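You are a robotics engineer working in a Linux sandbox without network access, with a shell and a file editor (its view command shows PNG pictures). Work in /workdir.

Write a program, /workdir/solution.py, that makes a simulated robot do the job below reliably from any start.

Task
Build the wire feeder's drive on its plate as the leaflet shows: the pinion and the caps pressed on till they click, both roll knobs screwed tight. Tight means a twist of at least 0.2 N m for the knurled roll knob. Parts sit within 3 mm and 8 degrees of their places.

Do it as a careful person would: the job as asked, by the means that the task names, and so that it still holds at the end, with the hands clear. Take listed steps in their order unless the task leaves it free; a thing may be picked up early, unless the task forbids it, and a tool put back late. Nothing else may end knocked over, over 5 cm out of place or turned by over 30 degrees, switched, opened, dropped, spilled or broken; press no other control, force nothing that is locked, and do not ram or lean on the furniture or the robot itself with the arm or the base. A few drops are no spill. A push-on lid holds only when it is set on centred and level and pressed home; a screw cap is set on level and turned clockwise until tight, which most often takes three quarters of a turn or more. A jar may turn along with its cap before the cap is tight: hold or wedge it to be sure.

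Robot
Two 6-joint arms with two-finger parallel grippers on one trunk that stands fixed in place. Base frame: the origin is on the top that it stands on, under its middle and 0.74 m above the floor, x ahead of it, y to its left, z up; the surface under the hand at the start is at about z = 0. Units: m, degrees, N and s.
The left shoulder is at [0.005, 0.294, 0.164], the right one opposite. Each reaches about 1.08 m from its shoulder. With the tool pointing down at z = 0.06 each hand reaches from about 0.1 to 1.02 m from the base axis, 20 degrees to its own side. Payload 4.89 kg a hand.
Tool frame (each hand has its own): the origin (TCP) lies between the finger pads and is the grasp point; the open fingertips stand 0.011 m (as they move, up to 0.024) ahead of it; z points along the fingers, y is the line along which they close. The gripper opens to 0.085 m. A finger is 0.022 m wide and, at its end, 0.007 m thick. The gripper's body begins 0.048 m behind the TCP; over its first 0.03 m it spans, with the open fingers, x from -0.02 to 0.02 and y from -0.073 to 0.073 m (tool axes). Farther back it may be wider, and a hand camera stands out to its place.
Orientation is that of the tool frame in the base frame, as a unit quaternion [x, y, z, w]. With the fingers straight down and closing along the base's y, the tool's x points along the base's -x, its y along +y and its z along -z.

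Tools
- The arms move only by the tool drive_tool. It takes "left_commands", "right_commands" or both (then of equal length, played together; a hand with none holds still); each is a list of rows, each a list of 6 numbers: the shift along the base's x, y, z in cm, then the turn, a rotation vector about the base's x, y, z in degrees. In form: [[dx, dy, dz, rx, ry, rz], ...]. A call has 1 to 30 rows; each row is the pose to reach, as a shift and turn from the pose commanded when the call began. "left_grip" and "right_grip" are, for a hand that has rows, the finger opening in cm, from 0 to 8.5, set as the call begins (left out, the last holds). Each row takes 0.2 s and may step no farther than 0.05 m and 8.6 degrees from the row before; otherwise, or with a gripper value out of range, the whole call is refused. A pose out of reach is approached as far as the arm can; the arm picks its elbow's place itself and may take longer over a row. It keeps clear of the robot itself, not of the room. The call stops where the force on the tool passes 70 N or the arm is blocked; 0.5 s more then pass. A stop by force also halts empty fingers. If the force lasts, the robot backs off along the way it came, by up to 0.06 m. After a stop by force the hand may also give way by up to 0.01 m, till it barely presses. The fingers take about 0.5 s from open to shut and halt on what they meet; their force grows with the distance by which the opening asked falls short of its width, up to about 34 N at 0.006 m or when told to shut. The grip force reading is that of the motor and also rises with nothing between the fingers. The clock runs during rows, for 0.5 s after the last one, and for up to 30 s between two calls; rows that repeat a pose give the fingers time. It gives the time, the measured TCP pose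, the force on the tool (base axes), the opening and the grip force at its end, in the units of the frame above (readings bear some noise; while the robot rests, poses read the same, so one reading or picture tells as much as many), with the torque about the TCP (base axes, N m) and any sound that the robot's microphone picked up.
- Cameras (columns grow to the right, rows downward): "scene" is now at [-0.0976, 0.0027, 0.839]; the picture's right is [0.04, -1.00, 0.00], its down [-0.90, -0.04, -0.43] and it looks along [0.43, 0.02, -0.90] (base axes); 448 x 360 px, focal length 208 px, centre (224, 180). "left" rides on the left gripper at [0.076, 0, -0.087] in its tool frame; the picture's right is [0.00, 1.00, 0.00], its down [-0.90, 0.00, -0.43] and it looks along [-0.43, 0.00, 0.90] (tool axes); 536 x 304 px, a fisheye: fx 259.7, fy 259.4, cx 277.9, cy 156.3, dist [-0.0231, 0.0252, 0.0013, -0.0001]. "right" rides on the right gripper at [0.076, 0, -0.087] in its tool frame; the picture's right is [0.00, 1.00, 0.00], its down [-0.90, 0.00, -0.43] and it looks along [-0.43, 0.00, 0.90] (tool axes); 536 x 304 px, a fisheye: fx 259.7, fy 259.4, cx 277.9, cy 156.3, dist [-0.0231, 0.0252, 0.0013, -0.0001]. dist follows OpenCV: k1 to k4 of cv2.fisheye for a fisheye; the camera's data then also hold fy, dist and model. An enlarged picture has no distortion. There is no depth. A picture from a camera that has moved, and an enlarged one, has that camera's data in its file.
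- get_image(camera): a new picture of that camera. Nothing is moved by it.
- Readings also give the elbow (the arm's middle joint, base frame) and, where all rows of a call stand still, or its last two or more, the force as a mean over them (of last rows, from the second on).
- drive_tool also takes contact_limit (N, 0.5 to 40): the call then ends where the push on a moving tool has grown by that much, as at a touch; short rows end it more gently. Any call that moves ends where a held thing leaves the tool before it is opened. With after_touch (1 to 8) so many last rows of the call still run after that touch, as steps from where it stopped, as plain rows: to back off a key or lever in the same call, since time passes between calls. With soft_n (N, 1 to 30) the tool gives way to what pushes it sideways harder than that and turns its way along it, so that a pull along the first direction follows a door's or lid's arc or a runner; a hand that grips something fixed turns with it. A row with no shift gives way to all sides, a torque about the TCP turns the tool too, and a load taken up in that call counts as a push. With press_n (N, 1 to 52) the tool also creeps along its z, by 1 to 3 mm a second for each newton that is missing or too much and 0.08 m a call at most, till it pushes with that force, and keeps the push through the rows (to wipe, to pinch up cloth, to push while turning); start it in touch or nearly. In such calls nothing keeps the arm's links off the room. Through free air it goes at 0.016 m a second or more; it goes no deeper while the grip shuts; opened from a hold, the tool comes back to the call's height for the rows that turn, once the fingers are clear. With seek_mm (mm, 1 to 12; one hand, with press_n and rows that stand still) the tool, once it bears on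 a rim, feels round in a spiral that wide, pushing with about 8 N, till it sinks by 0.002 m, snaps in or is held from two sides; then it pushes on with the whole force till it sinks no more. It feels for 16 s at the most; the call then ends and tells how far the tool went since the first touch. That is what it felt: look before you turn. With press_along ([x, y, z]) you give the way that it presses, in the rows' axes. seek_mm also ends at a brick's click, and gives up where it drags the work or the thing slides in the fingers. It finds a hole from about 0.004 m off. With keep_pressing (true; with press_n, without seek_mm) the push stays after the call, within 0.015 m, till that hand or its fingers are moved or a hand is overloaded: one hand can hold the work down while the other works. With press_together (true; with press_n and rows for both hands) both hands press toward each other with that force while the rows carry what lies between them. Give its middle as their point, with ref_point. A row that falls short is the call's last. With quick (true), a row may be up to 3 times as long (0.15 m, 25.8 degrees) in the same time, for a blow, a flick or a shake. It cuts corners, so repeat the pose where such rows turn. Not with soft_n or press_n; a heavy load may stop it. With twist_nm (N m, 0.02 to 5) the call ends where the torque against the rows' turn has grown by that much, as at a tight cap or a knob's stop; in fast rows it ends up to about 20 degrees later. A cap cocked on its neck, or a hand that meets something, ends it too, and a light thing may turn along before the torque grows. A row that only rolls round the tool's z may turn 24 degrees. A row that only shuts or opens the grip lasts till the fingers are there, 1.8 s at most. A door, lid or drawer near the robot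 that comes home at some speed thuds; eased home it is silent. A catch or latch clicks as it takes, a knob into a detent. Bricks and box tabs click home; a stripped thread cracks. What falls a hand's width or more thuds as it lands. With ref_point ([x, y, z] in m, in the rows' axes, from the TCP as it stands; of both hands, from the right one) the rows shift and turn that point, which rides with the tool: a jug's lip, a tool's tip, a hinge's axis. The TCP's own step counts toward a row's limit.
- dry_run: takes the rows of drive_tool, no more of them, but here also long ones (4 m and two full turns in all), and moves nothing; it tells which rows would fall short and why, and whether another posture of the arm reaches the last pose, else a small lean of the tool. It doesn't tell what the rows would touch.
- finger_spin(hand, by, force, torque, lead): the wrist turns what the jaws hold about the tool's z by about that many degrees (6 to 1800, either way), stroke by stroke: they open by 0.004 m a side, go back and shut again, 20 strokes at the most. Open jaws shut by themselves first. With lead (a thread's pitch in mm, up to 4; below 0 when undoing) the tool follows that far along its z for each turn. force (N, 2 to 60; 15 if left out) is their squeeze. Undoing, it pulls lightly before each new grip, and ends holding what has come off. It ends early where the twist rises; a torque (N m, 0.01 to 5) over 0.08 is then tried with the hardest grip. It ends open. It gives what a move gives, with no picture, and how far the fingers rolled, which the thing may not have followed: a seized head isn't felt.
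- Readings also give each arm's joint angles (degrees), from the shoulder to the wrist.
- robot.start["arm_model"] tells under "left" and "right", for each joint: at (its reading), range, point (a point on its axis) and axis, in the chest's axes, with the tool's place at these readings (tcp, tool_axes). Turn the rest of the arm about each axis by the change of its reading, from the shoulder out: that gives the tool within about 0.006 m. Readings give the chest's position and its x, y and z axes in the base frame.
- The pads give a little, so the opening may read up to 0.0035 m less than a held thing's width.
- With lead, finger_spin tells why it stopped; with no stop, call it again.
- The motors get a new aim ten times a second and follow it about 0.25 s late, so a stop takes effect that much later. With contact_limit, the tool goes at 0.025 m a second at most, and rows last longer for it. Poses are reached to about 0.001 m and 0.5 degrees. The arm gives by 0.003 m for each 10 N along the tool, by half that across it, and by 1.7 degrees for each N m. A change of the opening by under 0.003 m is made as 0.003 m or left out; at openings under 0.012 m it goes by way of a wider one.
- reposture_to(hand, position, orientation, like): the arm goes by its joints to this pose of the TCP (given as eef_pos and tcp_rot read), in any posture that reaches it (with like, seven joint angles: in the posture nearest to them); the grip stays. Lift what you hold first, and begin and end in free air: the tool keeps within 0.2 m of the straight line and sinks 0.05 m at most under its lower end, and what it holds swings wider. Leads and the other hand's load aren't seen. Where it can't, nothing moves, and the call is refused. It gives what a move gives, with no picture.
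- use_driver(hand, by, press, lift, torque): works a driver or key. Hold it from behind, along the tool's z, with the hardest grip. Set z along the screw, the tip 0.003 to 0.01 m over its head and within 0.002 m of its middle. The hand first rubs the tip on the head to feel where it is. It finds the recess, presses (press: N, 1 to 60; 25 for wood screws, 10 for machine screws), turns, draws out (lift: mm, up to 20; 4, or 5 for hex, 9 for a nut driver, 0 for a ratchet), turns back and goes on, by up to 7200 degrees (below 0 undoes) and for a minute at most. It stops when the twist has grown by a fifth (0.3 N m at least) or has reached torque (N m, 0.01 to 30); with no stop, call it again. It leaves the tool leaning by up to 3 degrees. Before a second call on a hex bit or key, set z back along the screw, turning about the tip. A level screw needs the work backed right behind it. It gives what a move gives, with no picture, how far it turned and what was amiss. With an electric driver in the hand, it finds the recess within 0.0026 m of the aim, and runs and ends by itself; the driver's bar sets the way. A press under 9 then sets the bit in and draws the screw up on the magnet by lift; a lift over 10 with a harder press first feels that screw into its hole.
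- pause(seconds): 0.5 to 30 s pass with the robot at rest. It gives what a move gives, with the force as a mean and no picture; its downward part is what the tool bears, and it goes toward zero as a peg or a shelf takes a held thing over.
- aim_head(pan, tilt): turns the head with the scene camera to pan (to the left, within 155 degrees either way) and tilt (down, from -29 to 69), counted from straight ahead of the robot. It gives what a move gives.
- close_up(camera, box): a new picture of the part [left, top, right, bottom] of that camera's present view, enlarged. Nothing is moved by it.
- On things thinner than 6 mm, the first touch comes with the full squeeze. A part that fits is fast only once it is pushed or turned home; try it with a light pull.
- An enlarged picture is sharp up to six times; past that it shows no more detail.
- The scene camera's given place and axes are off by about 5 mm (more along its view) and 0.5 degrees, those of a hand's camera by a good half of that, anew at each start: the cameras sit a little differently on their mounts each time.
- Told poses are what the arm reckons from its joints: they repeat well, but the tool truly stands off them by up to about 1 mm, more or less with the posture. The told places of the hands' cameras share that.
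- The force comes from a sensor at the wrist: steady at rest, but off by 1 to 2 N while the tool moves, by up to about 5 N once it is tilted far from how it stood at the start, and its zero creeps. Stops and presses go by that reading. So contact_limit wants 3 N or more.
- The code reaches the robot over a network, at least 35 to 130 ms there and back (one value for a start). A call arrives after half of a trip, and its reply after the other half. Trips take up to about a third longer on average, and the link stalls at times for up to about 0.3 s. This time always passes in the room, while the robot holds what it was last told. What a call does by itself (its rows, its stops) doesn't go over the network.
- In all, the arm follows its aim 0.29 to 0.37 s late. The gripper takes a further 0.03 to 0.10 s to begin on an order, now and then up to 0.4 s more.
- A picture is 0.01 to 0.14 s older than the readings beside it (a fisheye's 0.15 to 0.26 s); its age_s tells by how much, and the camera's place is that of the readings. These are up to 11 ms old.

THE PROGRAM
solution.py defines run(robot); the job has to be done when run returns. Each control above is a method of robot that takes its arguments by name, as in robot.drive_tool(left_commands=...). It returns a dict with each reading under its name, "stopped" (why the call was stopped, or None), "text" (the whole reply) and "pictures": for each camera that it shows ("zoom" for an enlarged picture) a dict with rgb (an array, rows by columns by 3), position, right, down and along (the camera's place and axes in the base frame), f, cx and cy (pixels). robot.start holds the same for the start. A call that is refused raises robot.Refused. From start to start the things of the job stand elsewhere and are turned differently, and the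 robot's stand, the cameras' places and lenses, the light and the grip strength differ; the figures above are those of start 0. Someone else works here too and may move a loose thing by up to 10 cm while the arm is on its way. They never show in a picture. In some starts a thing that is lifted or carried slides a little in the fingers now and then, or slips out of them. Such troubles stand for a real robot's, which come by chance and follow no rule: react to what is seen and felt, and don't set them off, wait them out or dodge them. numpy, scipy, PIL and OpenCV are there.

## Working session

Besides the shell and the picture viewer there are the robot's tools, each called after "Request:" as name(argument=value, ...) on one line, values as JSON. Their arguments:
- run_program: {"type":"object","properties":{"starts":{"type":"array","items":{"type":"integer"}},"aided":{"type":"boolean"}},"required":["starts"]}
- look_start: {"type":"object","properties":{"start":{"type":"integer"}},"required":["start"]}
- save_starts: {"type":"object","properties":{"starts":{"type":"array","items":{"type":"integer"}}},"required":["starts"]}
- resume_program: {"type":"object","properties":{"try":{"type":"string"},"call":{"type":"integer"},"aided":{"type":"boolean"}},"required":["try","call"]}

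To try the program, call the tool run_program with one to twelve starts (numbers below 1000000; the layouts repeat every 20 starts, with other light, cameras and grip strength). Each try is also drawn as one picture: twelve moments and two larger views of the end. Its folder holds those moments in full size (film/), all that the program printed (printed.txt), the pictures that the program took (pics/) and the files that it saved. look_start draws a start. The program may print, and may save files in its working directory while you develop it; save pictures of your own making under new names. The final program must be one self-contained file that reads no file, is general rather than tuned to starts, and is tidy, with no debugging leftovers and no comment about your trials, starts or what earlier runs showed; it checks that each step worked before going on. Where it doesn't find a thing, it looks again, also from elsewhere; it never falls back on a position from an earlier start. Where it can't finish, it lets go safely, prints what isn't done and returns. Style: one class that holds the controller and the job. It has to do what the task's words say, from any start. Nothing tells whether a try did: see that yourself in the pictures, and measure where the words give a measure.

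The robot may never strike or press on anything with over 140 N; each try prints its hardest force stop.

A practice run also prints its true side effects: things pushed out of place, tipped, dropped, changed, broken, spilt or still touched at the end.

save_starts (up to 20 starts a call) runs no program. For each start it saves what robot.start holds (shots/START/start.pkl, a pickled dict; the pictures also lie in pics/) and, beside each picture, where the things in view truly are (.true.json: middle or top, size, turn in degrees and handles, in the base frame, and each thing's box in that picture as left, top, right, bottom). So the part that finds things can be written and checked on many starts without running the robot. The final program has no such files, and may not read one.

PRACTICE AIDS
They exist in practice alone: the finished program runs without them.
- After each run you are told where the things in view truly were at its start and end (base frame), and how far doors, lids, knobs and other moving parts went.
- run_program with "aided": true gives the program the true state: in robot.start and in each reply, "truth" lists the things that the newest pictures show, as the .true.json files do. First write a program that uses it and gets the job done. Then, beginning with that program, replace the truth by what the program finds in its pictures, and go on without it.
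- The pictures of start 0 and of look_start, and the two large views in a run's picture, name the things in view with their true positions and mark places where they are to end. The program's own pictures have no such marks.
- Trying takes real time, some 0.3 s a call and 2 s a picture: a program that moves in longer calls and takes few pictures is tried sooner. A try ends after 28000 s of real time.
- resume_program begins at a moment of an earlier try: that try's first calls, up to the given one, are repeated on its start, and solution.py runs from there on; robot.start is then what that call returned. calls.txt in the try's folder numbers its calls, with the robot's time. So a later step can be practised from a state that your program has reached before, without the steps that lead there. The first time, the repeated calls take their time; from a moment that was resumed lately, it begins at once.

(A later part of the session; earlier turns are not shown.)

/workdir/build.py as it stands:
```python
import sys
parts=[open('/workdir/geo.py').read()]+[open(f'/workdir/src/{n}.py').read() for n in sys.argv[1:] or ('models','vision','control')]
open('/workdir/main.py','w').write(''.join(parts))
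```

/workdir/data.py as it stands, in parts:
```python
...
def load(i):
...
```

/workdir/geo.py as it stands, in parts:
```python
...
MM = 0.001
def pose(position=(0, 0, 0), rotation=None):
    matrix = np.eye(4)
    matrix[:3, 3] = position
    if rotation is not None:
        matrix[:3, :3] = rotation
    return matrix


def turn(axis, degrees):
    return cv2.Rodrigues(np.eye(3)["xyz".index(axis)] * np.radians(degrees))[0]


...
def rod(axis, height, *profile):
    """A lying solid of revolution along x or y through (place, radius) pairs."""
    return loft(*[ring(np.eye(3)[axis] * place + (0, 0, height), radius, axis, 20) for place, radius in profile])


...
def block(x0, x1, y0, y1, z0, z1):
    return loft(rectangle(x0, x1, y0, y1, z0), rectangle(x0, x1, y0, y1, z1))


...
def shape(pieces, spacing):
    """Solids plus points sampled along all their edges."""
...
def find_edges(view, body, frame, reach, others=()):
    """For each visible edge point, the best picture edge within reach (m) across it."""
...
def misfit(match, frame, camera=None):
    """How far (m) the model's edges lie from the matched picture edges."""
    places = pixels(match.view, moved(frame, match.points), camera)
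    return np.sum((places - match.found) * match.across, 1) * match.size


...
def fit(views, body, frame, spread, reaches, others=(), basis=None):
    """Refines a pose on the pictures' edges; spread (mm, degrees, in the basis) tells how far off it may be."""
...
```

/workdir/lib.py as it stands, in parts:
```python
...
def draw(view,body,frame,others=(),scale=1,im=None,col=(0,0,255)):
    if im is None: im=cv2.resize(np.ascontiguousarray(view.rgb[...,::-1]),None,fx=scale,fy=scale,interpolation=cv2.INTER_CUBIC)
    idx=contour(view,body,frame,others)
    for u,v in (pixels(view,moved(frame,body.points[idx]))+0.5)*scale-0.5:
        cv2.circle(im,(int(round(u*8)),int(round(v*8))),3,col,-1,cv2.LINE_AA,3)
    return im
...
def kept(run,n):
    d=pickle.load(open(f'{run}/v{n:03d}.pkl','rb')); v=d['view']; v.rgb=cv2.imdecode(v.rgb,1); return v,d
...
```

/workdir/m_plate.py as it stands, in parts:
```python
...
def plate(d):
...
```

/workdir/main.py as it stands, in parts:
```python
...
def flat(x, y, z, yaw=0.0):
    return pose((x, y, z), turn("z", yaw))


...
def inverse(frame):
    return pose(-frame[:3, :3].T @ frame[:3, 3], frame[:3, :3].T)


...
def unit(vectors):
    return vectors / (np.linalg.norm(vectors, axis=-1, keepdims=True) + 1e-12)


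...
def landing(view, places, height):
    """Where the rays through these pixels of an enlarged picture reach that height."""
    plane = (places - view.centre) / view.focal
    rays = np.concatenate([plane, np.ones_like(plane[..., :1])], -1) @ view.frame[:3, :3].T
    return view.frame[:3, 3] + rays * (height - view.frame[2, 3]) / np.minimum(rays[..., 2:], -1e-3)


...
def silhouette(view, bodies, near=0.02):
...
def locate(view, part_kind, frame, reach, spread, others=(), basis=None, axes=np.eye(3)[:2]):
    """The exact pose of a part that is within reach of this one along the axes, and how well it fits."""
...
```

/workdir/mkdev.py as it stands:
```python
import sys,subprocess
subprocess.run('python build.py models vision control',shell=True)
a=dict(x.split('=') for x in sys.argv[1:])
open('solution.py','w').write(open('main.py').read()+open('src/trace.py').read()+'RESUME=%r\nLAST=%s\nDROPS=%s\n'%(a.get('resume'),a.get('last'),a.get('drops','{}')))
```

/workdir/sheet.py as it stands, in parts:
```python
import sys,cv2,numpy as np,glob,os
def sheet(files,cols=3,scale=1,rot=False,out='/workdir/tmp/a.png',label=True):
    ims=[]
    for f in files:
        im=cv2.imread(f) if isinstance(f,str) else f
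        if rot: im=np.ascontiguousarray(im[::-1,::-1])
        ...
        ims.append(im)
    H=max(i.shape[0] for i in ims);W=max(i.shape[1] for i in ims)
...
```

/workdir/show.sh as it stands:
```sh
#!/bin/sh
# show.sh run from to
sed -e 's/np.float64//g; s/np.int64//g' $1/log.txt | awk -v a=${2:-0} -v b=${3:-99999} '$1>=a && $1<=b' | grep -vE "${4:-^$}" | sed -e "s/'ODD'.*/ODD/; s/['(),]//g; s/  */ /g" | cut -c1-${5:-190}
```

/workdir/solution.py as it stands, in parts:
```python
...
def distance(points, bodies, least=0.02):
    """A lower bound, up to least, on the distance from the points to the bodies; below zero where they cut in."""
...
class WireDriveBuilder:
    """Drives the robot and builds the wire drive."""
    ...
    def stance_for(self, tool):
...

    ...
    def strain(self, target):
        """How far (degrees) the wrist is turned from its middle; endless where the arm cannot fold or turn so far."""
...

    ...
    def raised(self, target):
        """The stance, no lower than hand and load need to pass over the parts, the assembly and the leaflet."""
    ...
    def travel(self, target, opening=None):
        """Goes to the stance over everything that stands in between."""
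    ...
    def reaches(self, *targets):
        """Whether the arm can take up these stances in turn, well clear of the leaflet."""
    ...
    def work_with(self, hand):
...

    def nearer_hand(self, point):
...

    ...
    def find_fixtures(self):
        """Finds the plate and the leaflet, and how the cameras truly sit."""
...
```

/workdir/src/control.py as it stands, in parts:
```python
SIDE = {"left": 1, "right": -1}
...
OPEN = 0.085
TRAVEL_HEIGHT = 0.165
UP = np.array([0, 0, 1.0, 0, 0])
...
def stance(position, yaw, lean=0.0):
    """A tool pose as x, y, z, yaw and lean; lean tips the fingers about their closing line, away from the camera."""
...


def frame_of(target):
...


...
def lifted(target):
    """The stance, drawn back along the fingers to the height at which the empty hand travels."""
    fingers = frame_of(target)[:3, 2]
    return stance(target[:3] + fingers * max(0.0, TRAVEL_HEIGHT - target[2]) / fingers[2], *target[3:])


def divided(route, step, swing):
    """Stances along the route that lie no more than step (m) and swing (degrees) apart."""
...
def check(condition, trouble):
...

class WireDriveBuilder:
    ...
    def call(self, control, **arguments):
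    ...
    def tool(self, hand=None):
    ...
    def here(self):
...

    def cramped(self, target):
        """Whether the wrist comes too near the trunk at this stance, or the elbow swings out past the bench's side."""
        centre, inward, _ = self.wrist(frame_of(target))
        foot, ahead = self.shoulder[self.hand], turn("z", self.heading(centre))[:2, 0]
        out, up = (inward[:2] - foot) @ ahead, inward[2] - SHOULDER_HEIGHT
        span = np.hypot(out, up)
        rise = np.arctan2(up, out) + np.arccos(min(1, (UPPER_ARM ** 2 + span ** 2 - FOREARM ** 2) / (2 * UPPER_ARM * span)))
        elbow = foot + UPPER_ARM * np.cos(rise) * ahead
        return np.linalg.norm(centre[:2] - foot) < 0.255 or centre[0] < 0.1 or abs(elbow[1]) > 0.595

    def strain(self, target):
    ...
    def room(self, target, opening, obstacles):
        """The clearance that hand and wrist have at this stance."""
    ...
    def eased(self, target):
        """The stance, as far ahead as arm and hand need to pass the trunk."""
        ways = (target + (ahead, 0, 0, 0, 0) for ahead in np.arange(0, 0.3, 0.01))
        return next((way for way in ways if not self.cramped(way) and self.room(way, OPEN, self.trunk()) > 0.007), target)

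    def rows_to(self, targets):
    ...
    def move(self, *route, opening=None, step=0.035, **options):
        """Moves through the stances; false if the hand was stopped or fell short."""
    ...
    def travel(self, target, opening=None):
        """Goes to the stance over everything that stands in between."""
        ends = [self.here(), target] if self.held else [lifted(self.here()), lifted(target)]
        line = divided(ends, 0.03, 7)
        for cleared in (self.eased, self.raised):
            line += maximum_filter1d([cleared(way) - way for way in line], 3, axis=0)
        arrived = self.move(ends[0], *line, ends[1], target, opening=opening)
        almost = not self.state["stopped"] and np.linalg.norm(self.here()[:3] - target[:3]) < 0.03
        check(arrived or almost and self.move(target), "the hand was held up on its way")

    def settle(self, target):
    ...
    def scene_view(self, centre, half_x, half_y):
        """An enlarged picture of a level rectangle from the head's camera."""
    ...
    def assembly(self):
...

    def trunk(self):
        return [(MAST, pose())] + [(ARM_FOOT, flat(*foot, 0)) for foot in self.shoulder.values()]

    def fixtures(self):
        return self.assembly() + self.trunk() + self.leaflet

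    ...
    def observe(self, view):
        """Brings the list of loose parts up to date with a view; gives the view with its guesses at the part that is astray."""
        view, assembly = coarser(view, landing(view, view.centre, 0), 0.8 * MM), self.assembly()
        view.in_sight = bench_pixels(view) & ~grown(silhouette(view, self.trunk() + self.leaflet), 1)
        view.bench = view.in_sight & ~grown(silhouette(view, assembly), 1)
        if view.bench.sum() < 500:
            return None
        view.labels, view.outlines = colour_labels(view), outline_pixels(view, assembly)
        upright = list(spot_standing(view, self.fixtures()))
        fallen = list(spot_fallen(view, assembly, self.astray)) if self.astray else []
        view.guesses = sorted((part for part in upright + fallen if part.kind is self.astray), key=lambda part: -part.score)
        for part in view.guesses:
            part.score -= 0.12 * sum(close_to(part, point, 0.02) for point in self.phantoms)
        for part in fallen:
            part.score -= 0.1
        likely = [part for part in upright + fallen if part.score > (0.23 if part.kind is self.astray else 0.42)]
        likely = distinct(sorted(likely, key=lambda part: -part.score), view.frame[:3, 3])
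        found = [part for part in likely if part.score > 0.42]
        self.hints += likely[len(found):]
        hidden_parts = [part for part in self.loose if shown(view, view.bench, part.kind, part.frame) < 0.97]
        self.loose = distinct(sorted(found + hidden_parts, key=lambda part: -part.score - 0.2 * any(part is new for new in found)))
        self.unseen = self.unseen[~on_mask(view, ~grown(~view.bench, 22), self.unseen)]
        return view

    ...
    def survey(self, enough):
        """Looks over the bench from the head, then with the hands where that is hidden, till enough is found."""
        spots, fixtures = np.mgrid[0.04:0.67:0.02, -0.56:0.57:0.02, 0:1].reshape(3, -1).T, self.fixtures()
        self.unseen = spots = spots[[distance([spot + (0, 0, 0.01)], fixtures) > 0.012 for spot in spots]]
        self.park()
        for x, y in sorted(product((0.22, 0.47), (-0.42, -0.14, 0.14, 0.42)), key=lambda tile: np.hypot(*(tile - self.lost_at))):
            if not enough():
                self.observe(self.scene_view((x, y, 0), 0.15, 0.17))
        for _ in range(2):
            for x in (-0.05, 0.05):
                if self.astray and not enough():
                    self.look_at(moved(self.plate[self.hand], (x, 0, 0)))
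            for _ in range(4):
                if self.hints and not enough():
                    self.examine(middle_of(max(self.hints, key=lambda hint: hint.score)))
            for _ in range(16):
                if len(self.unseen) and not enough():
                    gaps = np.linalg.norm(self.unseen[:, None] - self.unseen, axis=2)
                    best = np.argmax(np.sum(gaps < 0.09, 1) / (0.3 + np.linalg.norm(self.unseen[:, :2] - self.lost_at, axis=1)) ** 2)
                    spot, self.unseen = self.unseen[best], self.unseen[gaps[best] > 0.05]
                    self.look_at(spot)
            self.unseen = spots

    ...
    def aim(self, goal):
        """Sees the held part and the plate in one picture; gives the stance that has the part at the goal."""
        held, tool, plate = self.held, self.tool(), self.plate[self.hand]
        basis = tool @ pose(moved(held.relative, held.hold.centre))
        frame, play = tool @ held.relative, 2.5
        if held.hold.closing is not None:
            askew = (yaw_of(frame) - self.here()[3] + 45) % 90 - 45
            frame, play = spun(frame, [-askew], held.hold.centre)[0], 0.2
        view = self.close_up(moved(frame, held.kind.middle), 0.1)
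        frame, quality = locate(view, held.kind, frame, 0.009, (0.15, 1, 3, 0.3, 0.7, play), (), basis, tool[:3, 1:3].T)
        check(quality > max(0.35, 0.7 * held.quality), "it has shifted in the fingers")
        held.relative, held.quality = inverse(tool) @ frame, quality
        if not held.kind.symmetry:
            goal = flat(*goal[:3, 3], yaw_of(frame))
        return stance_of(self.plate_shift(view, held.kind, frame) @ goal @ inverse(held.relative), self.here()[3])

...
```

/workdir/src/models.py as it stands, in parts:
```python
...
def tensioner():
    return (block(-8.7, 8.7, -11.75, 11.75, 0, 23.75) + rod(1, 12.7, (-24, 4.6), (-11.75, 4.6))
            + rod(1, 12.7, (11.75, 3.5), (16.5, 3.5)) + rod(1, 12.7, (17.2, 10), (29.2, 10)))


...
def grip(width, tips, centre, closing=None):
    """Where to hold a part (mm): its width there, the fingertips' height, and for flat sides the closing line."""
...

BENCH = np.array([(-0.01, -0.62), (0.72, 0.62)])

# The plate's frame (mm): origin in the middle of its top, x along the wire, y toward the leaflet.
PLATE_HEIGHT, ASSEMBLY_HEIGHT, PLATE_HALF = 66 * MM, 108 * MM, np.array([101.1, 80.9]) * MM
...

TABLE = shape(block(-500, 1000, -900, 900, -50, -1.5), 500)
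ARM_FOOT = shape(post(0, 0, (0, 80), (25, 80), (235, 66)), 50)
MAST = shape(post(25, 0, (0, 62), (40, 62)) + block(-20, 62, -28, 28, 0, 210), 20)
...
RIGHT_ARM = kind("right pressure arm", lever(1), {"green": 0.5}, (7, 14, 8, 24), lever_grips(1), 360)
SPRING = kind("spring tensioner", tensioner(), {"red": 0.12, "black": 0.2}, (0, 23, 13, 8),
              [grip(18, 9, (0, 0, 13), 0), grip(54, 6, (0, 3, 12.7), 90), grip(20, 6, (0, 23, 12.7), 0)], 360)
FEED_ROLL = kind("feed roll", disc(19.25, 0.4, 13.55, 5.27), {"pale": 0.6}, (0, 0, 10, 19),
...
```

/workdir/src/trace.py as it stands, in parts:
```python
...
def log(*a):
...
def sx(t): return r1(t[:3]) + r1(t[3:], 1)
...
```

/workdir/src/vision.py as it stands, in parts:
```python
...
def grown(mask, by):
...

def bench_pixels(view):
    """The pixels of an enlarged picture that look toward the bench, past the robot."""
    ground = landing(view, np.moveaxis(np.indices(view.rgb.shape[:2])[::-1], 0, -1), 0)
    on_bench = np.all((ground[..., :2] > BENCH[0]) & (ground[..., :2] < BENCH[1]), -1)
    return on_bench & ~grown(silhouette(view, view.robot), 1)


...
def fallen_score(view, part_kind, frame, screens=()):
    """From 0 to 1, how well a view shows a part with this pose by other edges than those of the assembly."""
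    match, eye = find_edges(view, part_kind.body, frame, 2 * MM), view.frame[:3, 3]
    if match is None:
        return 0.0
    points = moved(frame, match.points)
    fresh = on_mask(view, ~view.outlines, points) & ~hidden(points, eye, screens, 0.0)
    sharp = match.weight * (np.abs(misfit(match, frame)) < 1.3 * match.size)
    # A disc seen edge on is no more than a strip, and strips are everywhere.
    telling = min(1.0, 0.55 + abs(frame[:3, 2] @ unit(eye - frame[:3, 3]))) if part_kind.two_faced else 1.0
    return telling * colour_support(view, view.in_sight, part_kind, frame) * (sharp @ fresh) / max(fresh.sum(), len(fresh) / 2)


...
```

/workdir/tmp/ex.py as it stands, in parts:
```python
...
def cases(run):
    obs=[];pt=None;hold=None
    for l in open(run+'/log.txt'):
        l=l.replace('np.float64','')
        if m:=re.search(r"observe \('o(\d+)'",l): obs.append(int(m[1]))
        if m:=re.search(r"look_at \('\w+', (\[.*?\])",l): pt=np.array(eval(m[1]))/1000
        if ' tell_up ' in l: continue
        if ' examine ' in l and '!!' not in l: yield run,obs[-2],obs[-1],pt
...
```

```bash
cd /workdir && rm -f tmp/a.png; tail -3 runs/023_start17/calls.txt | cut -c1-300; python - <<'E'
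from lib import *
ims=[]
for run,n in (('runs/023_start17',0),('runs/023_start17',1),('runs/023_start17',2),('runs/023_start17',3),('runs/023_start10',1),('runs/023_start10',2)):
    v,d=kept(run,n)
    fr,q=locate(v,SPRING,d['out'],0.006,(3,3,1,0,0,4))
    im=draw(v,SPRING.body,fr,(),1); im=cv2.resize(im,(480,480),interpolation=cv2.INTER_CUBIC); ims.append(im); print(v.rgb.shape,q)
cv2.imwrite('tmp/a.png',np.vstack([np.hstack(ims[:3]),np.hstack(ims[3:])]))
E
```

```text
54 110.3 s close_up
55 111.3 s dry_run
56 116.1 s drive_tool
(536, 536, 3) 0.7702528834342957
(536, 536, 3) 0.8430156111717224
(536, 536, 3) 0.7721404433250427
(536, 536, 3) 0.8394023776054382
(536, 536, 3) 0.7986072301864624
(536, 536, 3) 0.7831698656082153
```

View /workdir/tmp/a.png

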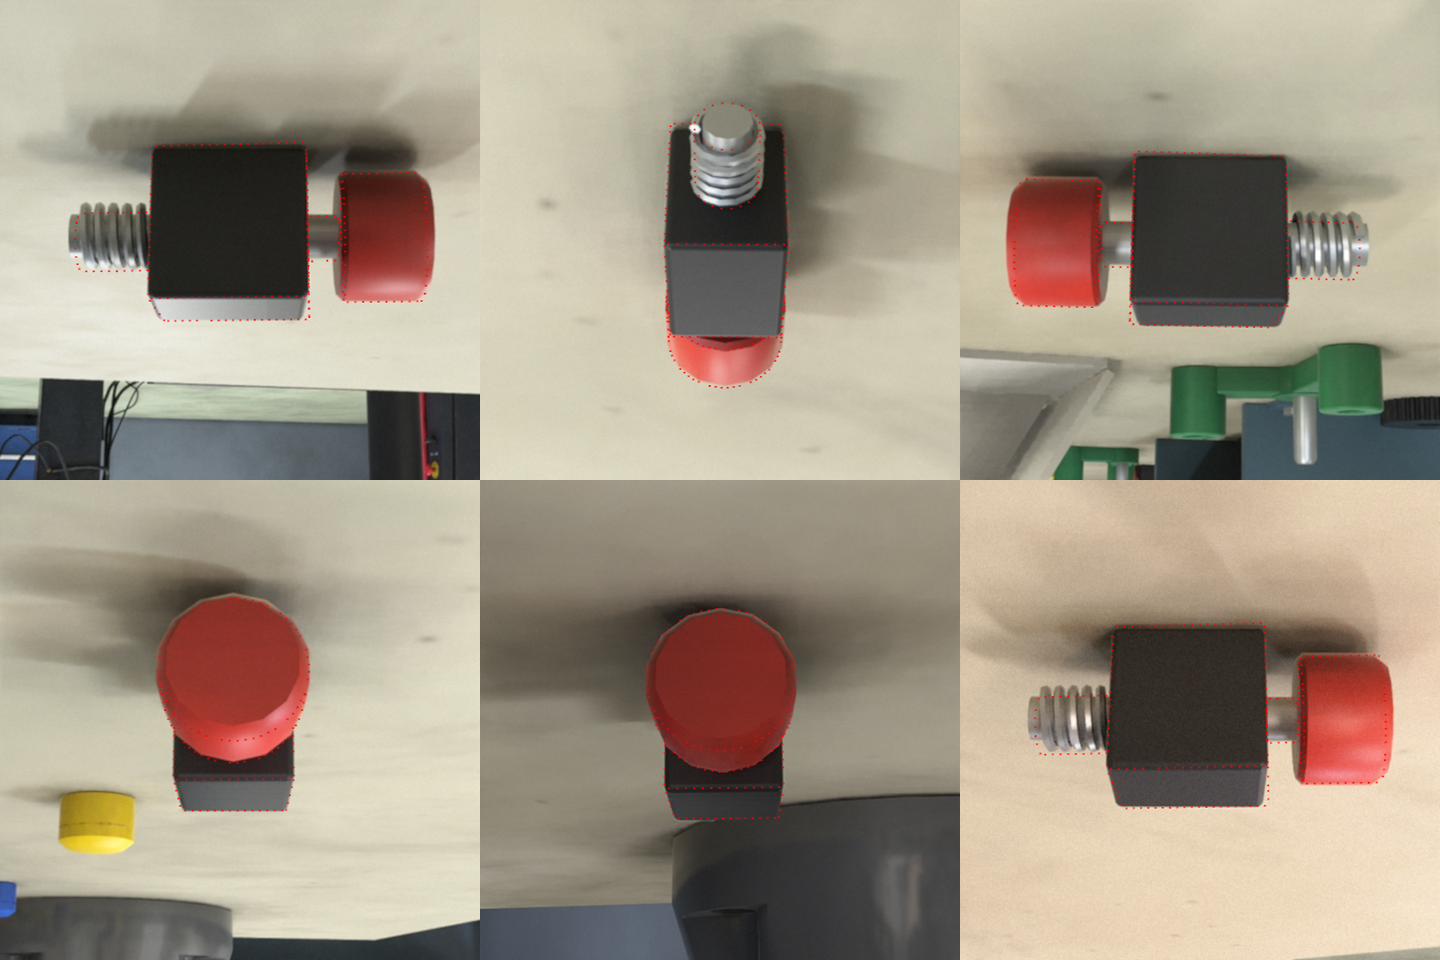

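```bash
cd /workdir && ./show.sh runs/022_start17 1230 1860 "observe|look_at|let_go|feel_down" 180 | cut -c1-170 | head -110
```

```text
1230.2 1406 SEAT 11 right feed roll
1243.1 1421 examine feed roll [323.8 276.4 7.0] tilt 0.0 score 0.7 truth [1.2 -0.4 0.0] 0 None cpu 2.1
1243.1 1421 find feed roll [323.8 276.4 7.0] tilt 0.0 score 0.7 truth [1.2 -0.4 0.0] 0 None cpu 2.1
1243.1 1425 plan_fitting [323.8 276.4 26.9 0.0 0.0] 4.0 0.0385 cpu 2.1
1250.1 1430 locate pick o103 q 0.70 shift [0.5 -0.1 -0.1] yaw -0.1 tilt 0.0 truth [0.7 -0.3 0.1] 0 None
1257.8 1437 pick 0.0385
1262.4 1443 STAGED DROP right feed roll 0.72 [300.1 50.8 144.4 -63.5 -0.0]
1264.2 1445 call drive_tool None thud None [300.3 51.0 144.6] [-0.3 1.0 0.3] 0.0508
1267.4 1448 !! call RuntimeError it slipped out of the fingers
1272.9 1455 recover cpu 1.7
1311.1 1506 examine none cpu 4.5
1322.1 1519 examine none cpu 2.3
1345.2 1547 reaches NO [[473.0 132.1 157.7 53.1 -45.0]]
1470.0 1682 examine none cpu 1.9
1582.7 1791 survey 9 [feed roll] cpu 40.0
1582.7 1791 !! find LookupError no feed roll is to be seen
1582.7 1791 GAVE UP right feed roll no feed roll is to be seen
1587.0 1794 SEAT 12 left pressure roll
1590.7 1799 find pressure roll [214.0 -260.4 6.9] tilt 0.0 score 0.89 truth [0.0 1.4 0.1] 0 None
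1590.7 1799 plan_fitting none
1590.7 1800 plan_moving [219.2 -259.4 26.7 10.0 -15.0] -0.1 0.038 0.01
1595.3 1804 locate pick o156 q 0.92 shift [0.1 0.7 -0.0] yaw 0.2 tilt 0.0 truth [-0.1 0.6 0.1] 0 None
1603.0 1812 pick 0.0375
1603.0 1813 spare_place [441.6 -282.9 26.7 0.0 -15.0] 0.4
1613.7 1826 set_aside [441.8 -282.5 71.3 -0.1 -14.7]
1616.6 1830 find pressure roll [436.7 -283.4 6.9] tilt 0.0 score 0.92 truth [0.3 1.4 0.1] 0 None
1616.6 1833 plan_fitting [436.7 -283.4 28.4 0.0 0.0] 4.0 0.038 cpu 1.8
1621.8 1837 locate pick o158 q 0.87 shift [0.2 0.3 0.1] yaw 0.1 tilt 0.0 truth [0.1 1.1 -0.0] 0 None
1629.7 1845 pick 0.0375
1632.3 1849 STAGED DROP left pressure roll 0.17 [419.4 -230.0 85.6 -0.5 -0.1]
1637.3 1853 !! call RuntimeError it slipped out of the fingers
1643.4 1860 recover 
1656.5 1874 examine pressure roll [419.3 -231.0 6.9] tilt 0.0 score 0.89 truth [0.7 2.0 0.1] 0 None
1656.5 1874 find pressure roll [419.3 -231.0 6.9] tilt 0.0 score 0.89 truth [0.7 2.0 0.1] 0 None
1656.5 1878 plan_fitting [419.3 -231.0 28.4 10.0 0.0] 4.0 0.038 cpu 1.9
1663.5 1882 locate pick o162 q 0.87 shift [-0.1 0.5 -0.0] yaw -0.2 tilt 0.0 truth [0.8 1.5 0.1] 0 None
1671.2 1889 pick 0.0385
1677.1 1897 locate aim o163 q 0.87 shift [-0.0 -0.7 -0.2] yaw 0.0 tilt 0.2 truth [-0.0 1.2 0.3] 0 None
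1677.1 1897 aim [330.2 37.2 105.2 -1.8 -0.3] 1.5
1684.8 1912 call drive_tool 10 None None [331.1 37.4 128.5] [1.7 -1.0 9.3] 0.0385
1687.3 1917 locate aim o164 q 0.33 shift [-0.0 1.3 -5.9] yaw -0.0 tilt 0.5 truth [-0.5 0.2 7.5] 24 None
1687.3 1917 !! aim RuntimeError it has shifted in the fingers
1687.3 1917 !! insert RuntimeError it has shifted in the fingers
1688.8 1919 spare_place [435.9 -282.2 28.7 -0.0 -0.3] 0.1
1700.1 1930 set_aside [436.3 -282.2 79.8 -0.1 -0.1]
1702.6 1931 recover 
1710.9 1941 examine pressure roll [434.8 -286.5 6.9] tilt 0.0 score 0.85 truth [0.2 1.5 0.1] 0 None cpu 1.9
1710.9 1941 find pressure roll [434.8 -286.5 6.9] tilt 0.0 score 0.85 truth [0.2 1.5 0.1] 0 None cpu 1.9
1710.9 1945 plan_fitting [434.8 -286.5 28.4 0.0 0.0] 4.0 0.038 cpu 2.0
1719.3 1950 locate pick o167 q 0.87 shift [0.2 0.9 0.1] yaw -0.1 tilt 0.0 truth [-0.0 0.7 0.0] 0 None
1727.0 1957 pick 0.0385
1733.3 1964 locate aim o168 q 0.84 shift [-0.0 -1.0 -0.4] yaw 0.0 tilt 0.2 truth [-0.4 1.9 1.1] 0 None
1733.3 1964 aim [330.2 37.0 105.8 -2.0 -0.5] 1.7
1741.0 1979 call drive_tool 10 None None [331.0 37.4 129.1] [2.3 -0.8 8.7] 0.0385
1743.5 1983 locate aim o169 q 0.33 shift [0.0 2.1 -6.8] yaw 0.0 tilt 0.1 truth [-1.0 -0.3 8.6] 24 None
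1743.5 1983 !! aim RuntimeError it has shifted in the fingers
1743.5 1983 !! insert RuntimeError it has shifted in the fingers
1745.0 1986 spare_place [435.9 -282.4 29.3 0.0 -0.5] 0.0
1756.3 1996 set_aside [435.7 -282.2 80.4 0.0 -0.3]
1758.8 1998 recover 
1767.3 2006 examine pressure roll [432.3 -285.8 6.9] tilt 0.0 score 0.84 truth [0.7 1.8 0.1] 0 None cpu 1.7
1767.3 2006 find pressure roll [432.3 -285.8 6.9] tilt 0.0 score 0.84 truth [0.7 1.8 0.1] 0 None cpu 1.7
1767.3 2010 plan_fitting [432.3 -285.8 28.4 0.0 0.0] 4.0 0.038 cpu 1.9
1775.5 2015 locate pick o172 q 0.88 shift [-0.3 0.2 -0.0] yaw 0.0 tilt 0.0 truth [1.0 1.7 0.1] 0 None
1783.2 2021 pick 0.038
1789.5 2029 locate aim o173 q 0.90 shift [-0.0 -0.6 0.2] yaw 0.1 tilt 0.4 truth [0.2 1.6 0.0] 0 None
1789.5 2029 aim [330.7 37.0 105.2 -2.7 0.1] 1.9
1797.0 2044 call drive_tool 10 None None [331.6 38.0 128.9] [1.1 1.2 8.0] 0.038
1799.5 2052 locate aim o174 q 0.34 shift [-0.0 -0.9 -7.7] yaw -0.0 tilt 0.2 truth [-1.8 2.2 8.6] 24 None
1799.5 2052 !! aim RuntimeError it has shifted in the fingers
1799.5 2052 !! insert RuntimeError it has shifted in the fingers
1801.0 2054 spare_place [436.2 -282.7 28.7 0.0 0.1] 0.2
1812.8 2068 set_aside [435.6 -282.9 73.6 -0.2 -0.0]
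1815.5 2070 recover 
1823.8 2080 examine pressure roll [435.2 -284.0 6.9] tilt 0.0 score 0.84 truth [-0.2 2.0 0.1] 0 None cpu 1.9
1823.8 2080 find pressure roll [435.2 -284.0 6.9] tilt 0.0 score 0.84 truth [-0.2 2.0 0.1] 0 None cpu 1.9
1823.8 2084 plan_fitting [435.2 -284.0 28.4 0.0 0.0] 4.0 0.038 cpu 2.0
1832.1 2089 locate pick o177 q 0.88 shift [-0.1 0.4 -0.0] yaw -0.0 tilt 0.0 truth [-0.1 1.6 0.1] 0 None
1839.8 2095 pick 0.0375
1846.1 2105 locate aim o178 q 0.86 shift [-0.0 -0.8 -0.0] yaw 0.1 tilt 0.2 truth [-0.1 1.8 0.8] 0 None
1846.1 2105 aim [330.7 37.1 104.9 -1.8 0.2] 2.2
1851.5 2116 call drive_tool 10 None None [332.8 37.1 126.1] [4.7 0.6 7.6] 0.0375
1853.9 2121 call drive_tool 10 None None [333.1 37.1 125.7] [5.0 0.4 7.6] 0.0375
1856.4 2127 locate aim o179 q 0.35 shift [0.1 1.9 -4.2] yaw 0.0 tilt 0.1 truth [-1.0 -0.6 5.7] 27 None
1856.4 2127 !! aim RuntimeError it has shifted in the fingers
1856.4 2127 !! insert RuntimeError it has shifted in the fingers
1856.4 2127 GAVE UP left pressure roll the left pressure roll could not be fitted
1857.9 2129 spare_place [436.1 -282.4 28.4 0.0 0.2] 0.1
```

```bash
cd /workdir && rm -f tmp/a.png; ./show.sh runs/022_start17 1267 1330 "let_go|feel_down" 140; python - <<'E'
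from lib import *
run='runs/022_start17'
for n in (104,105,106):
    v,d=kept(run,n); print([(t['name'],np.round(t['centre'],3).tolist(),t['tilt']) for t in d['truth'] if 'feed roll' in t['name']])
ims=[]
for n in (104,113,114,115):
    v,d=kept(run,n); ims.append(cv2.resize(v.rgb[...,::-1],(536,536)))
cv2.imwrite('tmp/a.png',np.vstack([np.hstack(ims[:2]),np.hstack(ims[2:])]))
E
```

```text
1267.4 1448 !! call RuntimeError it slipped out of the fingers
1272.9 1455 observe o104 8 guesses [0.22 0.14 0.08 0.08] cpu 1.6
1272.9 1455 look_at left [300.4 50.9 124.6] [294.1 60.4 267.8 -56.5 -12.0] True cpu 1.7
1272.9 1455 recover cpu 1.7
1279.8 1463 observe o105 9 guesses [0.4 0.29 0.29 0.27]
1279.8 1465 observe o106 9 guesses [0.19 0.12 0.1 0.09]
1279.8 1468 observe o107 9 guesses [0.06 0.03 0.0 -0.0] ODD
1279.8 1471 observe o108 9 guesses [0.12 0.09 0.05 0.04]
1279.8 1473 observe o109 9 guesses []
1279.8 1473 observe o110 9 guesses []
1279.8 1474 observe o111 9 guesses [] ODD
1279.8 1475 observe o112 9 guesses [] ODD
1291.4 1482 observe o113 8 guesses [0.37 0.37 0.34 0.42] cpu 1.6
1291.4 1482 look_at left [318.6 50.8 65.8] [369.9 -22.6 244.8 -55.1 -45.3] True cpu 1.7
1297.7 1490 observe o114 8 guesses [0.25 0.11 0.1 0.1] cpu 1.5
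1297.7 1490 look_at left [318.8 -49.2 65.7] [272.8 -65.3 261.5 18.9 -0.1] True cpu 1.6
1304.7 1498 observe o115 8 guesses [0.16 0.14 0.12 0.11] ODD
1304.7 1498 look_at left [310.9 57.3 86.9] [318.2 141.0 247.4 -95.1 12.1] True cpu 2.1
1311.1 1506 observe o116 8 guesses [0.24 0.34 0.23 0.22] cpu 2.0
1311.1 1506 look_at left [310.9 57.3 86.9] [264.2 70.3 261.7 -15.6 0.3] True cpu 2.1
1311.1 1506 examine none cpu 4.5
1316.7 1512 observe o117 9 guesses [0.23 0.21 0.19 0.19] ODD
1316.7 1512 look_at left [241.4 211.7 11.5] [234.0 219.9 181.6 -48.9 -12.2] True
1322.1 1518 observe o118 8 guesses [0.22 0.19 0.19 0.28]
1322.1 1518 look_at left [241.4 211.7 11.5] [169.2 168.5 162.3 30.9 11.9] True
1322.1 1519 examine none cpu 2.3
1328.1 1525 observe o119 8 guesses []
1328.1 1525 look_at left [220.0 480.0 0.0] [257.4 493.0 176.9 20.7 -28.0] True
[('grooved feed roll', [0.311, 0.056, 0.088], 75), ('grooved feed roll', [0.29, 0.038, 0.083], 0)]
[('grooved feed roll', [0.311, 0.056, 0.088], 75), ('grooved feed roll', [0.29, 0.038, 0.083], 0)]
[('grooved feed roll', [0.311, 0.056, 0.088], 75), ('grooved feed roll', [0.29, 0.038, 0.083], 0)]
```

View /workdir/tmp/a.png

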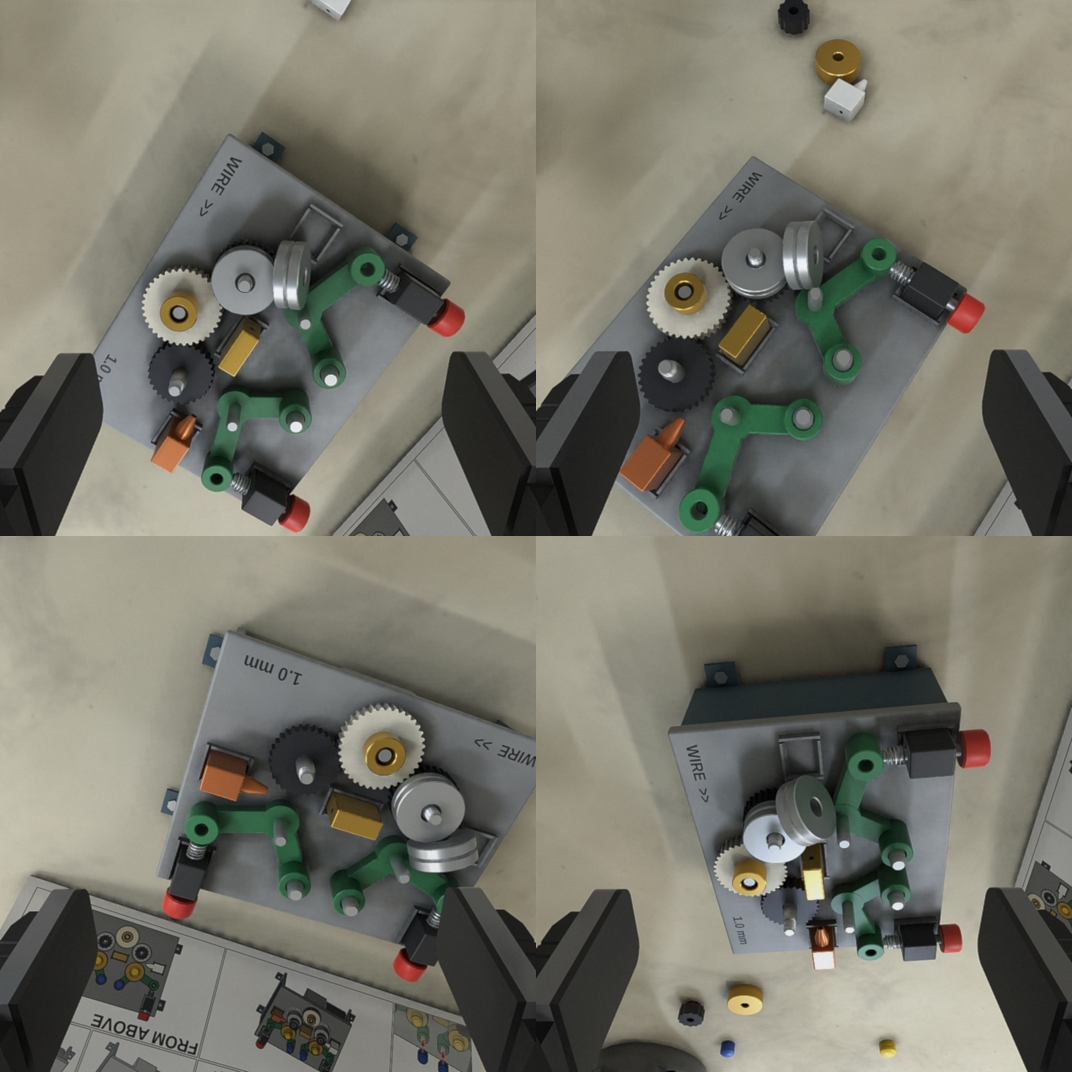

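```bash
cd /workdir && mkdir -p old/v4 && cp geo.py src/*.py old/v4/ && cat > tmp/ten2.py <<'E'
from lib import *
P=dict(hx=8.8,hy=11.8,h=23.8,rs=4.9,ys=-23,rt=3.3,yt=-25,rn=3.4,k0=17,k1=31,rk=10.4,bev=1.5,inn=1.5,z=11.9)
def model(p):
    g=Record(**p)
    return shape(block(-g.hx,g.hx,-g.hy,g.hy,0,g.h)+rod(1,g.z,(g.yt,g.rt),(g.ys,g.rs),(-g.hy,g.rs))+rod(1,g.z,(g.hy,g.rn),(g.k0,g.rn))+rod(1,g.z,(g.k0,g.rk-0.5),(g.k0+1,g.rk),(g.k1-g.bev,g.rk),(g.k1,g.rk-g.inn)),1.2)
V=[]
for run,ns in (('runs/023_start17',(0,1,2,3)),('runs/023_start10',(0,1,2)),('runs/022_start17',(63,86,90)),('runs/022_start8',(69,79)),('runs/022_start2',(55,65))):
    for n in ns:
        v,d=kept(run,n); fr=d['out']
        if fr[2,2]<0: fr=fr@pose(SPRING.middle,turn('y',180))@pose(-SPRING.middle)
        fr,_=locate(v,SPRING,fr,0.006,(3,3,1,0,0,4)); V.append([v,fr])
def score(p,upd=False):
    m=model(p); s=[]
    for it in V:
        v,fr=it; f2,q=fit([v],m,fr,(2,2,1,0.2,0.2,3),(1.0,0.7)); mt=find_edges(v,m,f2,0.7*MM); e=np.abs(misfit(mt,f2)); s.append(np.mean(mt.weight*np.exp(-(e/0.25e-3)**2)))
        if upd: it[1]=f2
    return np.mean(s)
best=score(P,True); print(best)
for st in (0.4,0.2):
  for k in P:
    for sg in (1,-1):
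        while True:
            q=dict(P); q[k]=round(q[k]+sg*st,2); s=score(q)
            if s>best+0.001: best,P=s,q
            else: break
  score(P,True); print(best,P)
E
time python tmp/ten2.py; python - <<'E'
import json,glob,numpy as np
from lib import *
out=[]
for s in range(20):
    t=json.load(open(glob.glob(f'shots/{s}/pics/*scene*.true.json')[0]))
    t=t if isinstance(t,list) else t.get('things',t)
    c=[x for x in t if 'plate' in x['name'] or 'feeder' in x['name']]
    if s==0: print([x['name'] for x in t])
    ys=[(x.get('centre') or x.get('middle'))[1] for x in t]
    out.append((s,round(min(ys),2),round(max(ys),2)))
print(out)
E
grep -h "calibrate ('left'" runs/0{14,15,16,17,18,19,20,21,22}*/log.txt | sed 's/np.float64//' | awk '{print $5,$6}' | sort -u | tr '\n' ' '
```

```text
0.5358368499582877
0.544851435608996 {'hx': 8.4, 'hy': 11.8, 'h': 23.8, 'rs': 4.9, 'ys': -23, 'rt': 3.3, 'yt': -25, 'rn': 3.4, 'k0': 16.6, 'k1': 31, 'rk': 10.4, 'bev': 1.5, 'inn': 1.5, 'z': 11.9}
0.6495449737698643 {'hx': 8.8, 'hy': 11.8, 'h': 23.8, 'rs': 5.1, 'ys': -23, 'rt': 3.3, 'yt': -25, 'rn': 3.4, 'k0': 16.8, 'k1': 30.8, 'rk': 10.2, 'bev': 1.5, 'inn': 1.1, 'z': 12.1}
['centre wire guide', 'inlet wire guide', 'outlet wire guide', 'roll gear', 'grooved feed roll', 'plain pressure roll', 'left pressure arm', 'spring tensioner', 'roll gear', 'grooved feed roll', 'plain pressure roll', 'right pressure arm', 'spring tensioner', 'motor pinion', 'knurled roll knob', 'axle cap']
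[(0, -0.42, 0.44), (1, -0.4, 0.42), (2, -0.51, 0.27), (3, -0.37, 0.4), (4, -0.4, 0.4), (5, -0.42, 0.38), (6, -0.39, 0.42), (7, -0.41, 0.38), (8, -0.42, 0.41), (9, -0.32, 0.34), (10, -0.4, 0.44), (11, -0.33, 0.41), (12, -0.38, 0.34), (13, -0.34, 0.39), (14, -0.38, 0.39), (15, -0.31, 0.41), (16, -0.42, 0.39), (17, -0.39, 0.35), (18, -0.41, 0.41), (19, -0.39, 0.39)]
[317.2, 0.3, [317.5, -0.4, [317.5, -100.4, [317.6, -0.4, [317.6, -0.5, [317.6, -100.3, [317.7, 0.1, [317.7, 0.2, [317.8, -0.1, [317.9, 0.2, [317.9, 0.4, [318.1, -0.7, [318.2, -1.1, [318.3, -0.7, [318.3, -1.1, [318.7, 0.4, [318.7, 0.5, [318.7, 0.8, [318.9, 0.1, [319.4, -0.4, 
real	0m7.303s
user	0m7.403s
sys	0m0.071s
grep: runs/014*/log.txt: No such file or directory
grep: runs/015*/log.txt: No such file or directory
grep: runs/020*/log.txt: No such file or directory
```

```bash
cd /workdir && python - <<'E'
import re
def sub(path,a,b):
    s=open(path).read(); assert s.count(a)==1,(a,s.count(a)); open(path,'w').write(s.replace(a,b))
M,V,C='src/models.py','src/vision.py','src/control.py'
sub(M,'''    return (block(-8.7, 8.7, -11.75, 11.75, 0, 23.75) + rod(1, 12.7, (-24, 4.6), (-11.75, 4.6))
            + rod(1, 12.7, (11.75, 3.5), (16.5, 3.5)) + rod(1, 12.7, (17.2, 10), (29.2, 10)))''',
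'''    return (block(-8.8, 8.8, -11.8, 11.8, 0, 23.8) + rod(1, 11.9, (-25, 3.3), (-23, 5), (-11.8, 5))
            + rod(1, 11.9, (11.8, 3.4), (16.8, 3.4)) + rod(1, 11.9, (16.8, 9.7), (17.8, 10.2), (29.3, 10.2), (30.8, 9.1)))''')
sub(M,'''(0, 23, 13, 8),
              [grip(18, 9, (0, 0, 13), 0), grip(54, 6, (0, 3, 12.7), 90), grip(20, 6, (0, 23, 12.7), 0)], 360)''',
'''(0, 24, 12, 8),
              [grip(18, 9, (0, 0, 12), 0), grip(56, 6, (0, 3, 12), 90), grip(21, 6, (0, 24, 12), 0)], 360, two_faced=True)''')
sub(M,'''BENCH = np.array([(-0.01, -0.62), (0.72, 0.62)])

''','''''')
sub(M,'''TABLE = shape(block(-500, 1000, -900, 900, -50, -1.5), 500)
''','''# The bench reaches equally far to both sides of the plate, and a wall stands past its left end.
BENCH = np.array([(-0.01, -0.62), (0.72, 0.62)])
TABLE = shape(block(-500, 1000, -900, 900, -50, -1.5), 500)
WALL = shape(block(-500, 1000, 680, 900, 0, 1000), 500)
''')
sub(V,'''def bench_pixels(view):
    """The pixels of an enlarged picture that look toward the bench, past the robot."""
    ground = landing(view, np.moveaxis(np.indices(view.rgb.shape[:2])[::-1], 0, -1), 0)
''','''def bench_pixels(view, bench):
    """The pixels of an enlarged picture that look toward the bench, past the robot."""
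    ground = landing(view, np.moveaxis(np.indices(view.rgb.shape[:2])[::-1], 0, -1), 0) - bench
''')
sub(V,'''    telling = min(1.0, 0.55 + abs(frame[:3, 2] @ unit(eye - frame[:3, 3]))) if part_kind.two_faced else 1.0
''','''    disc_shaped = part_kind.two_faced and not part_kind.symmetry
    telling = min(1.0, 0.55 + abs(frame[:3, 2] @ unit(eye - frame[:3, 3]))) if disc_shaped else 1.0
''')
sub(C,'''    """The stance, drawn back along the fingers to the height at which the empty hand travels."""
    fingers = frame_of(target)[:3, 2]
    return stance(target[:3] + fingers * max(0.0, TRAVEL_HEIGHT - target[2]) / fingers[2], *target[3:])
''','''    """The stance, no lower than the empty hand travels."""
    return target + UP * max(0.0, TRAVEL_HEIGHT - target[2])
''')
sub(C,'''    def cramped(self, target):
        """Whether the wrist comes too near the trunk at this stance, or the elbow swings out past the bench's side."""''',
'''    def bench(self):
        """How far the bench stands to the side of the robot."""
        return self.plate[self.hand][:3, 3] * (0, 1, 0)

    def cramped(self, target, margin=0.0):
        """Whether the wrist comes too near the trunk at this stance, or the elbow swings out to the wall."""''')
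sub(C,'''        return np.linalg.norm(centre[:2] - foot) < 0.255 or centre[0] < 0.1 or abs(elbow[1]) > 0.595
''','''        return np.linalg.norm(centre[:2] - foot) < 0.262 + margin or centre[0] < 0.1 or elbow[1] > self.bench()[1] + 0.6
''')
sub(C,'''        """The stance, as far ahead as arm and hand need to pass the trunk."""
        ways = (target + (ahead, 0, 0, 0, 0) for ahead in np.arange(0, 0.3, 0.01))
        return next((way for way in ways if not self.cramped(way) and self.room(way, OPEN, self.trunk()) > 0.007), target)
''','''        """The stance, as far ahead and inward as arm and hand need to pass the trunk and the wall."""
        ways = (target + (push * ahead, -SIDE[self.hand] * push * inward, 0, 0, 0)
                for push in np.arange(0, 0.3, 0.01) for ahead, inward in ((1, 0), (0.7, 0.7), (0, 1)))
        return next((way for way in ways if not self.cramped(way, 0.012) and self.room(way, OPEN, self.bounds()) > 0.007), target)
''')
sub(C,'''        line = divided(ends, 0.03, 7)
        for cleared in (self.eased, self.raised):
            line += maximum_filter1d([cleared(way) - way for way in line], 3, axis=0)
        arrived = self.move(ends[0], *line, ends[1], target, opening=opening)
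        almost = not self.state["stopped"] and np.linalg.norm(self.here()[:3] - target[:3]) < 0.03
        check(arrived or almost and self.move(target), "the hand was held up on its way")
''','''        line, signs = divided(ends, 0.03, 7), (1, -SIDE[self.hand], 1, 1, 1)
        for cleared in (self.eased, self.raised):
            line += maximum_filter1d([(cleared(way) - way) * signs for way in line], 3, axis=0) * signs
        arrived = self.move(ends[0], *line, ends[1], target, opening=opening)
        almost = not self.state["stopped"] and np.linalg.norm(self.here()[:3] - target[:3]) < 0.03
        if not (arrived or almost and self.move(target)):
            self.unfold()
            raise RuntimeError("the hand was held up on its way")

    def unfold(self):
        """Gets the arm out of a tight spot: up, and then by its joints into a plain posture."""
        self.move(self.here() + UP * max(0.03, 0.28 - self.here()[2]), contact_limit=20)
        self.call("reposture_to", hand=self.hand, position=(self.bench() + (0.36, SIDE[self.hand] * 0.2, 0.33)).tolist(),
                  orientation=[0, 1, 0, 0], like=[30, 0, 0, 90, 90, 90, 30])
''')
sub(C,'''    def trunk(self):
        return [(MAST, pose())] + [(ARM_FOOT, flat(*foot, 0)) for foot in self.shoulder.values()]
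''','''    def bounds(self):
        return [(MAST, pose()), (WALL, pose(self.bench()))] + [(ARM_FOOT, flat(*foot, 0)) for foot in self.shoulder.values()]
''')
sub(C,"self.assembly() + self.trunk() + self.leaflet","self.assembly() + self.bounds() + self.leaflet")
sub(C,"bench_pixels(view) & ~grown(silhouette(view, self.trunk() + self.leaflet), 1)","bench_pixels(view, self.bench()) & ~grown(silhouette(view, self.bounds() + self.leaflet), 1)")
sub(C,'''        spots, fixtures = np.mgrid[0.04:0.67:0.02, -0.56:0.57:0.02, 0:1].reshape(3, -1).T, self.fixtures()
''','''        spots, fixtures = np.mgrid[0.04:0.67:0.02, -0.56:0.57:0.02, 0:1].reshape(3, -1).T + self.bench(), self.fixtures()
        tiles = np.mgrid[0.22:0.5:0.25, -0.42:0.5:0.28, 0:1].reshape(3, -1).T + self.bench()
''')
sub(C,'''        for x, y in sorted(product((0.22, 0.47), (-0.42, -0.14, 0.14, 0.42)), key=lambda tile: np.hypot(*(tile - self.lost_at))):
            if not enough():
                self.observe(self.scene_view((x, y, 0), 0.15, 0.17))
''','''        for tile in sorted(tiles, key=lambda tile: np.linalg.norm(tile[:2] - self.lost_at)):
            if not enough():
                self.observe(self.scene_view(tile, 0.15, 0.17))
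''')
sub(C,'''        held, tool, plate = self.held, self.tool(), self.plate[self.hand]
        basis''','''        held, tool = self.held, self.tool()
        basis''')
sub(C,'''        held.relative, held.quality = inverse(tool) @ frame, quality
''','''        sunk, sight = (tool @ held.relative - frame)[2, 3], basis[:3, 3] - view.frame[:3, 3]
        if sunk < 2.8 * MM:
            # Along the line of sight the picture tells little: short of a plain slide, the part has kept its height.
            frame = pose(sight * sunk / sight[2]) @ frame
        held.relative, held.quality = inverse(tool) @ frame, quality
''')
E
python build.py; python - <<'E'
from lib import *
print(SPRING.middle,SPRING.radius,len(SPRING.attitudes))
d=pickle.load(open('shots/0/start.pkl','rb')); print(d['left_joint angles'],d['right_joint angles'],d['left_eef_pos'],d['right_eef_pos'])
E
grep -n "trunk()" src/*.py
```

```text
[0.     0.0029 0.0119] 0.02934655005277452 77
[23.6, 1.2, 0.0, 87.3, 88.4, 90.0, 23.7] [-7.5, -5.2, 0.0, 92.4, 87.2, 90.0, -7.5] [0.4648, 0.0964, 0.3574] [0.5267, -0.3464, 0.3645]
```

```bash
cd /workdir && python mkdev.py && cat >> solution.py <<'E'

def stress(self):
    self.find_fixtures()
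    rng = np.random.default_rng(int(abs(self.plate['left'][0, 3]) * 1e7)); n = bad = 0
    while self.state['time_s'] < 900:
        point = np.array([rng.uniform(0.06, 0.62), rng.uniform(-0.56, 0.56), 0.07]) + self.bench()
        if distance([point], self.fixtures()) < 0.015: continue
        try:
            self.work_with(self.nearer_hand(point))
            for _ in range(6):
                t = self.stance_for(frame_of(stance(point, rng.uniform(-180, 180), rng.choice([0, 0, 15, -15, 28, -28, 45, -45, -60, -65]))))
                if np.isfinite(self.strain(t)) and self.room(t, OPEN, self.fixtures() + [(TABLE, pose())]) > 0.004 and (self.raised(t) - t)[2] < 0.002 and self.reaches(t):
                    log('GO', self.hand, sx(t)); n += 1
                    self.travel(t, OPEN)
                    if rng.random() < 0.15:
                        self.unfold(); log('UNFOLD', sx(self.here()), self.state[self.hand + '_joint angles'])
                    break
        except (RuntimeError, self.robot.Refused) as e:
            bad += 1; log('FAIL', e, sx(self.here()))
    print(n, 'travels', bad, 'failed')
WireDriveBuilder.build = stress
E
```

```text
(no output)
```

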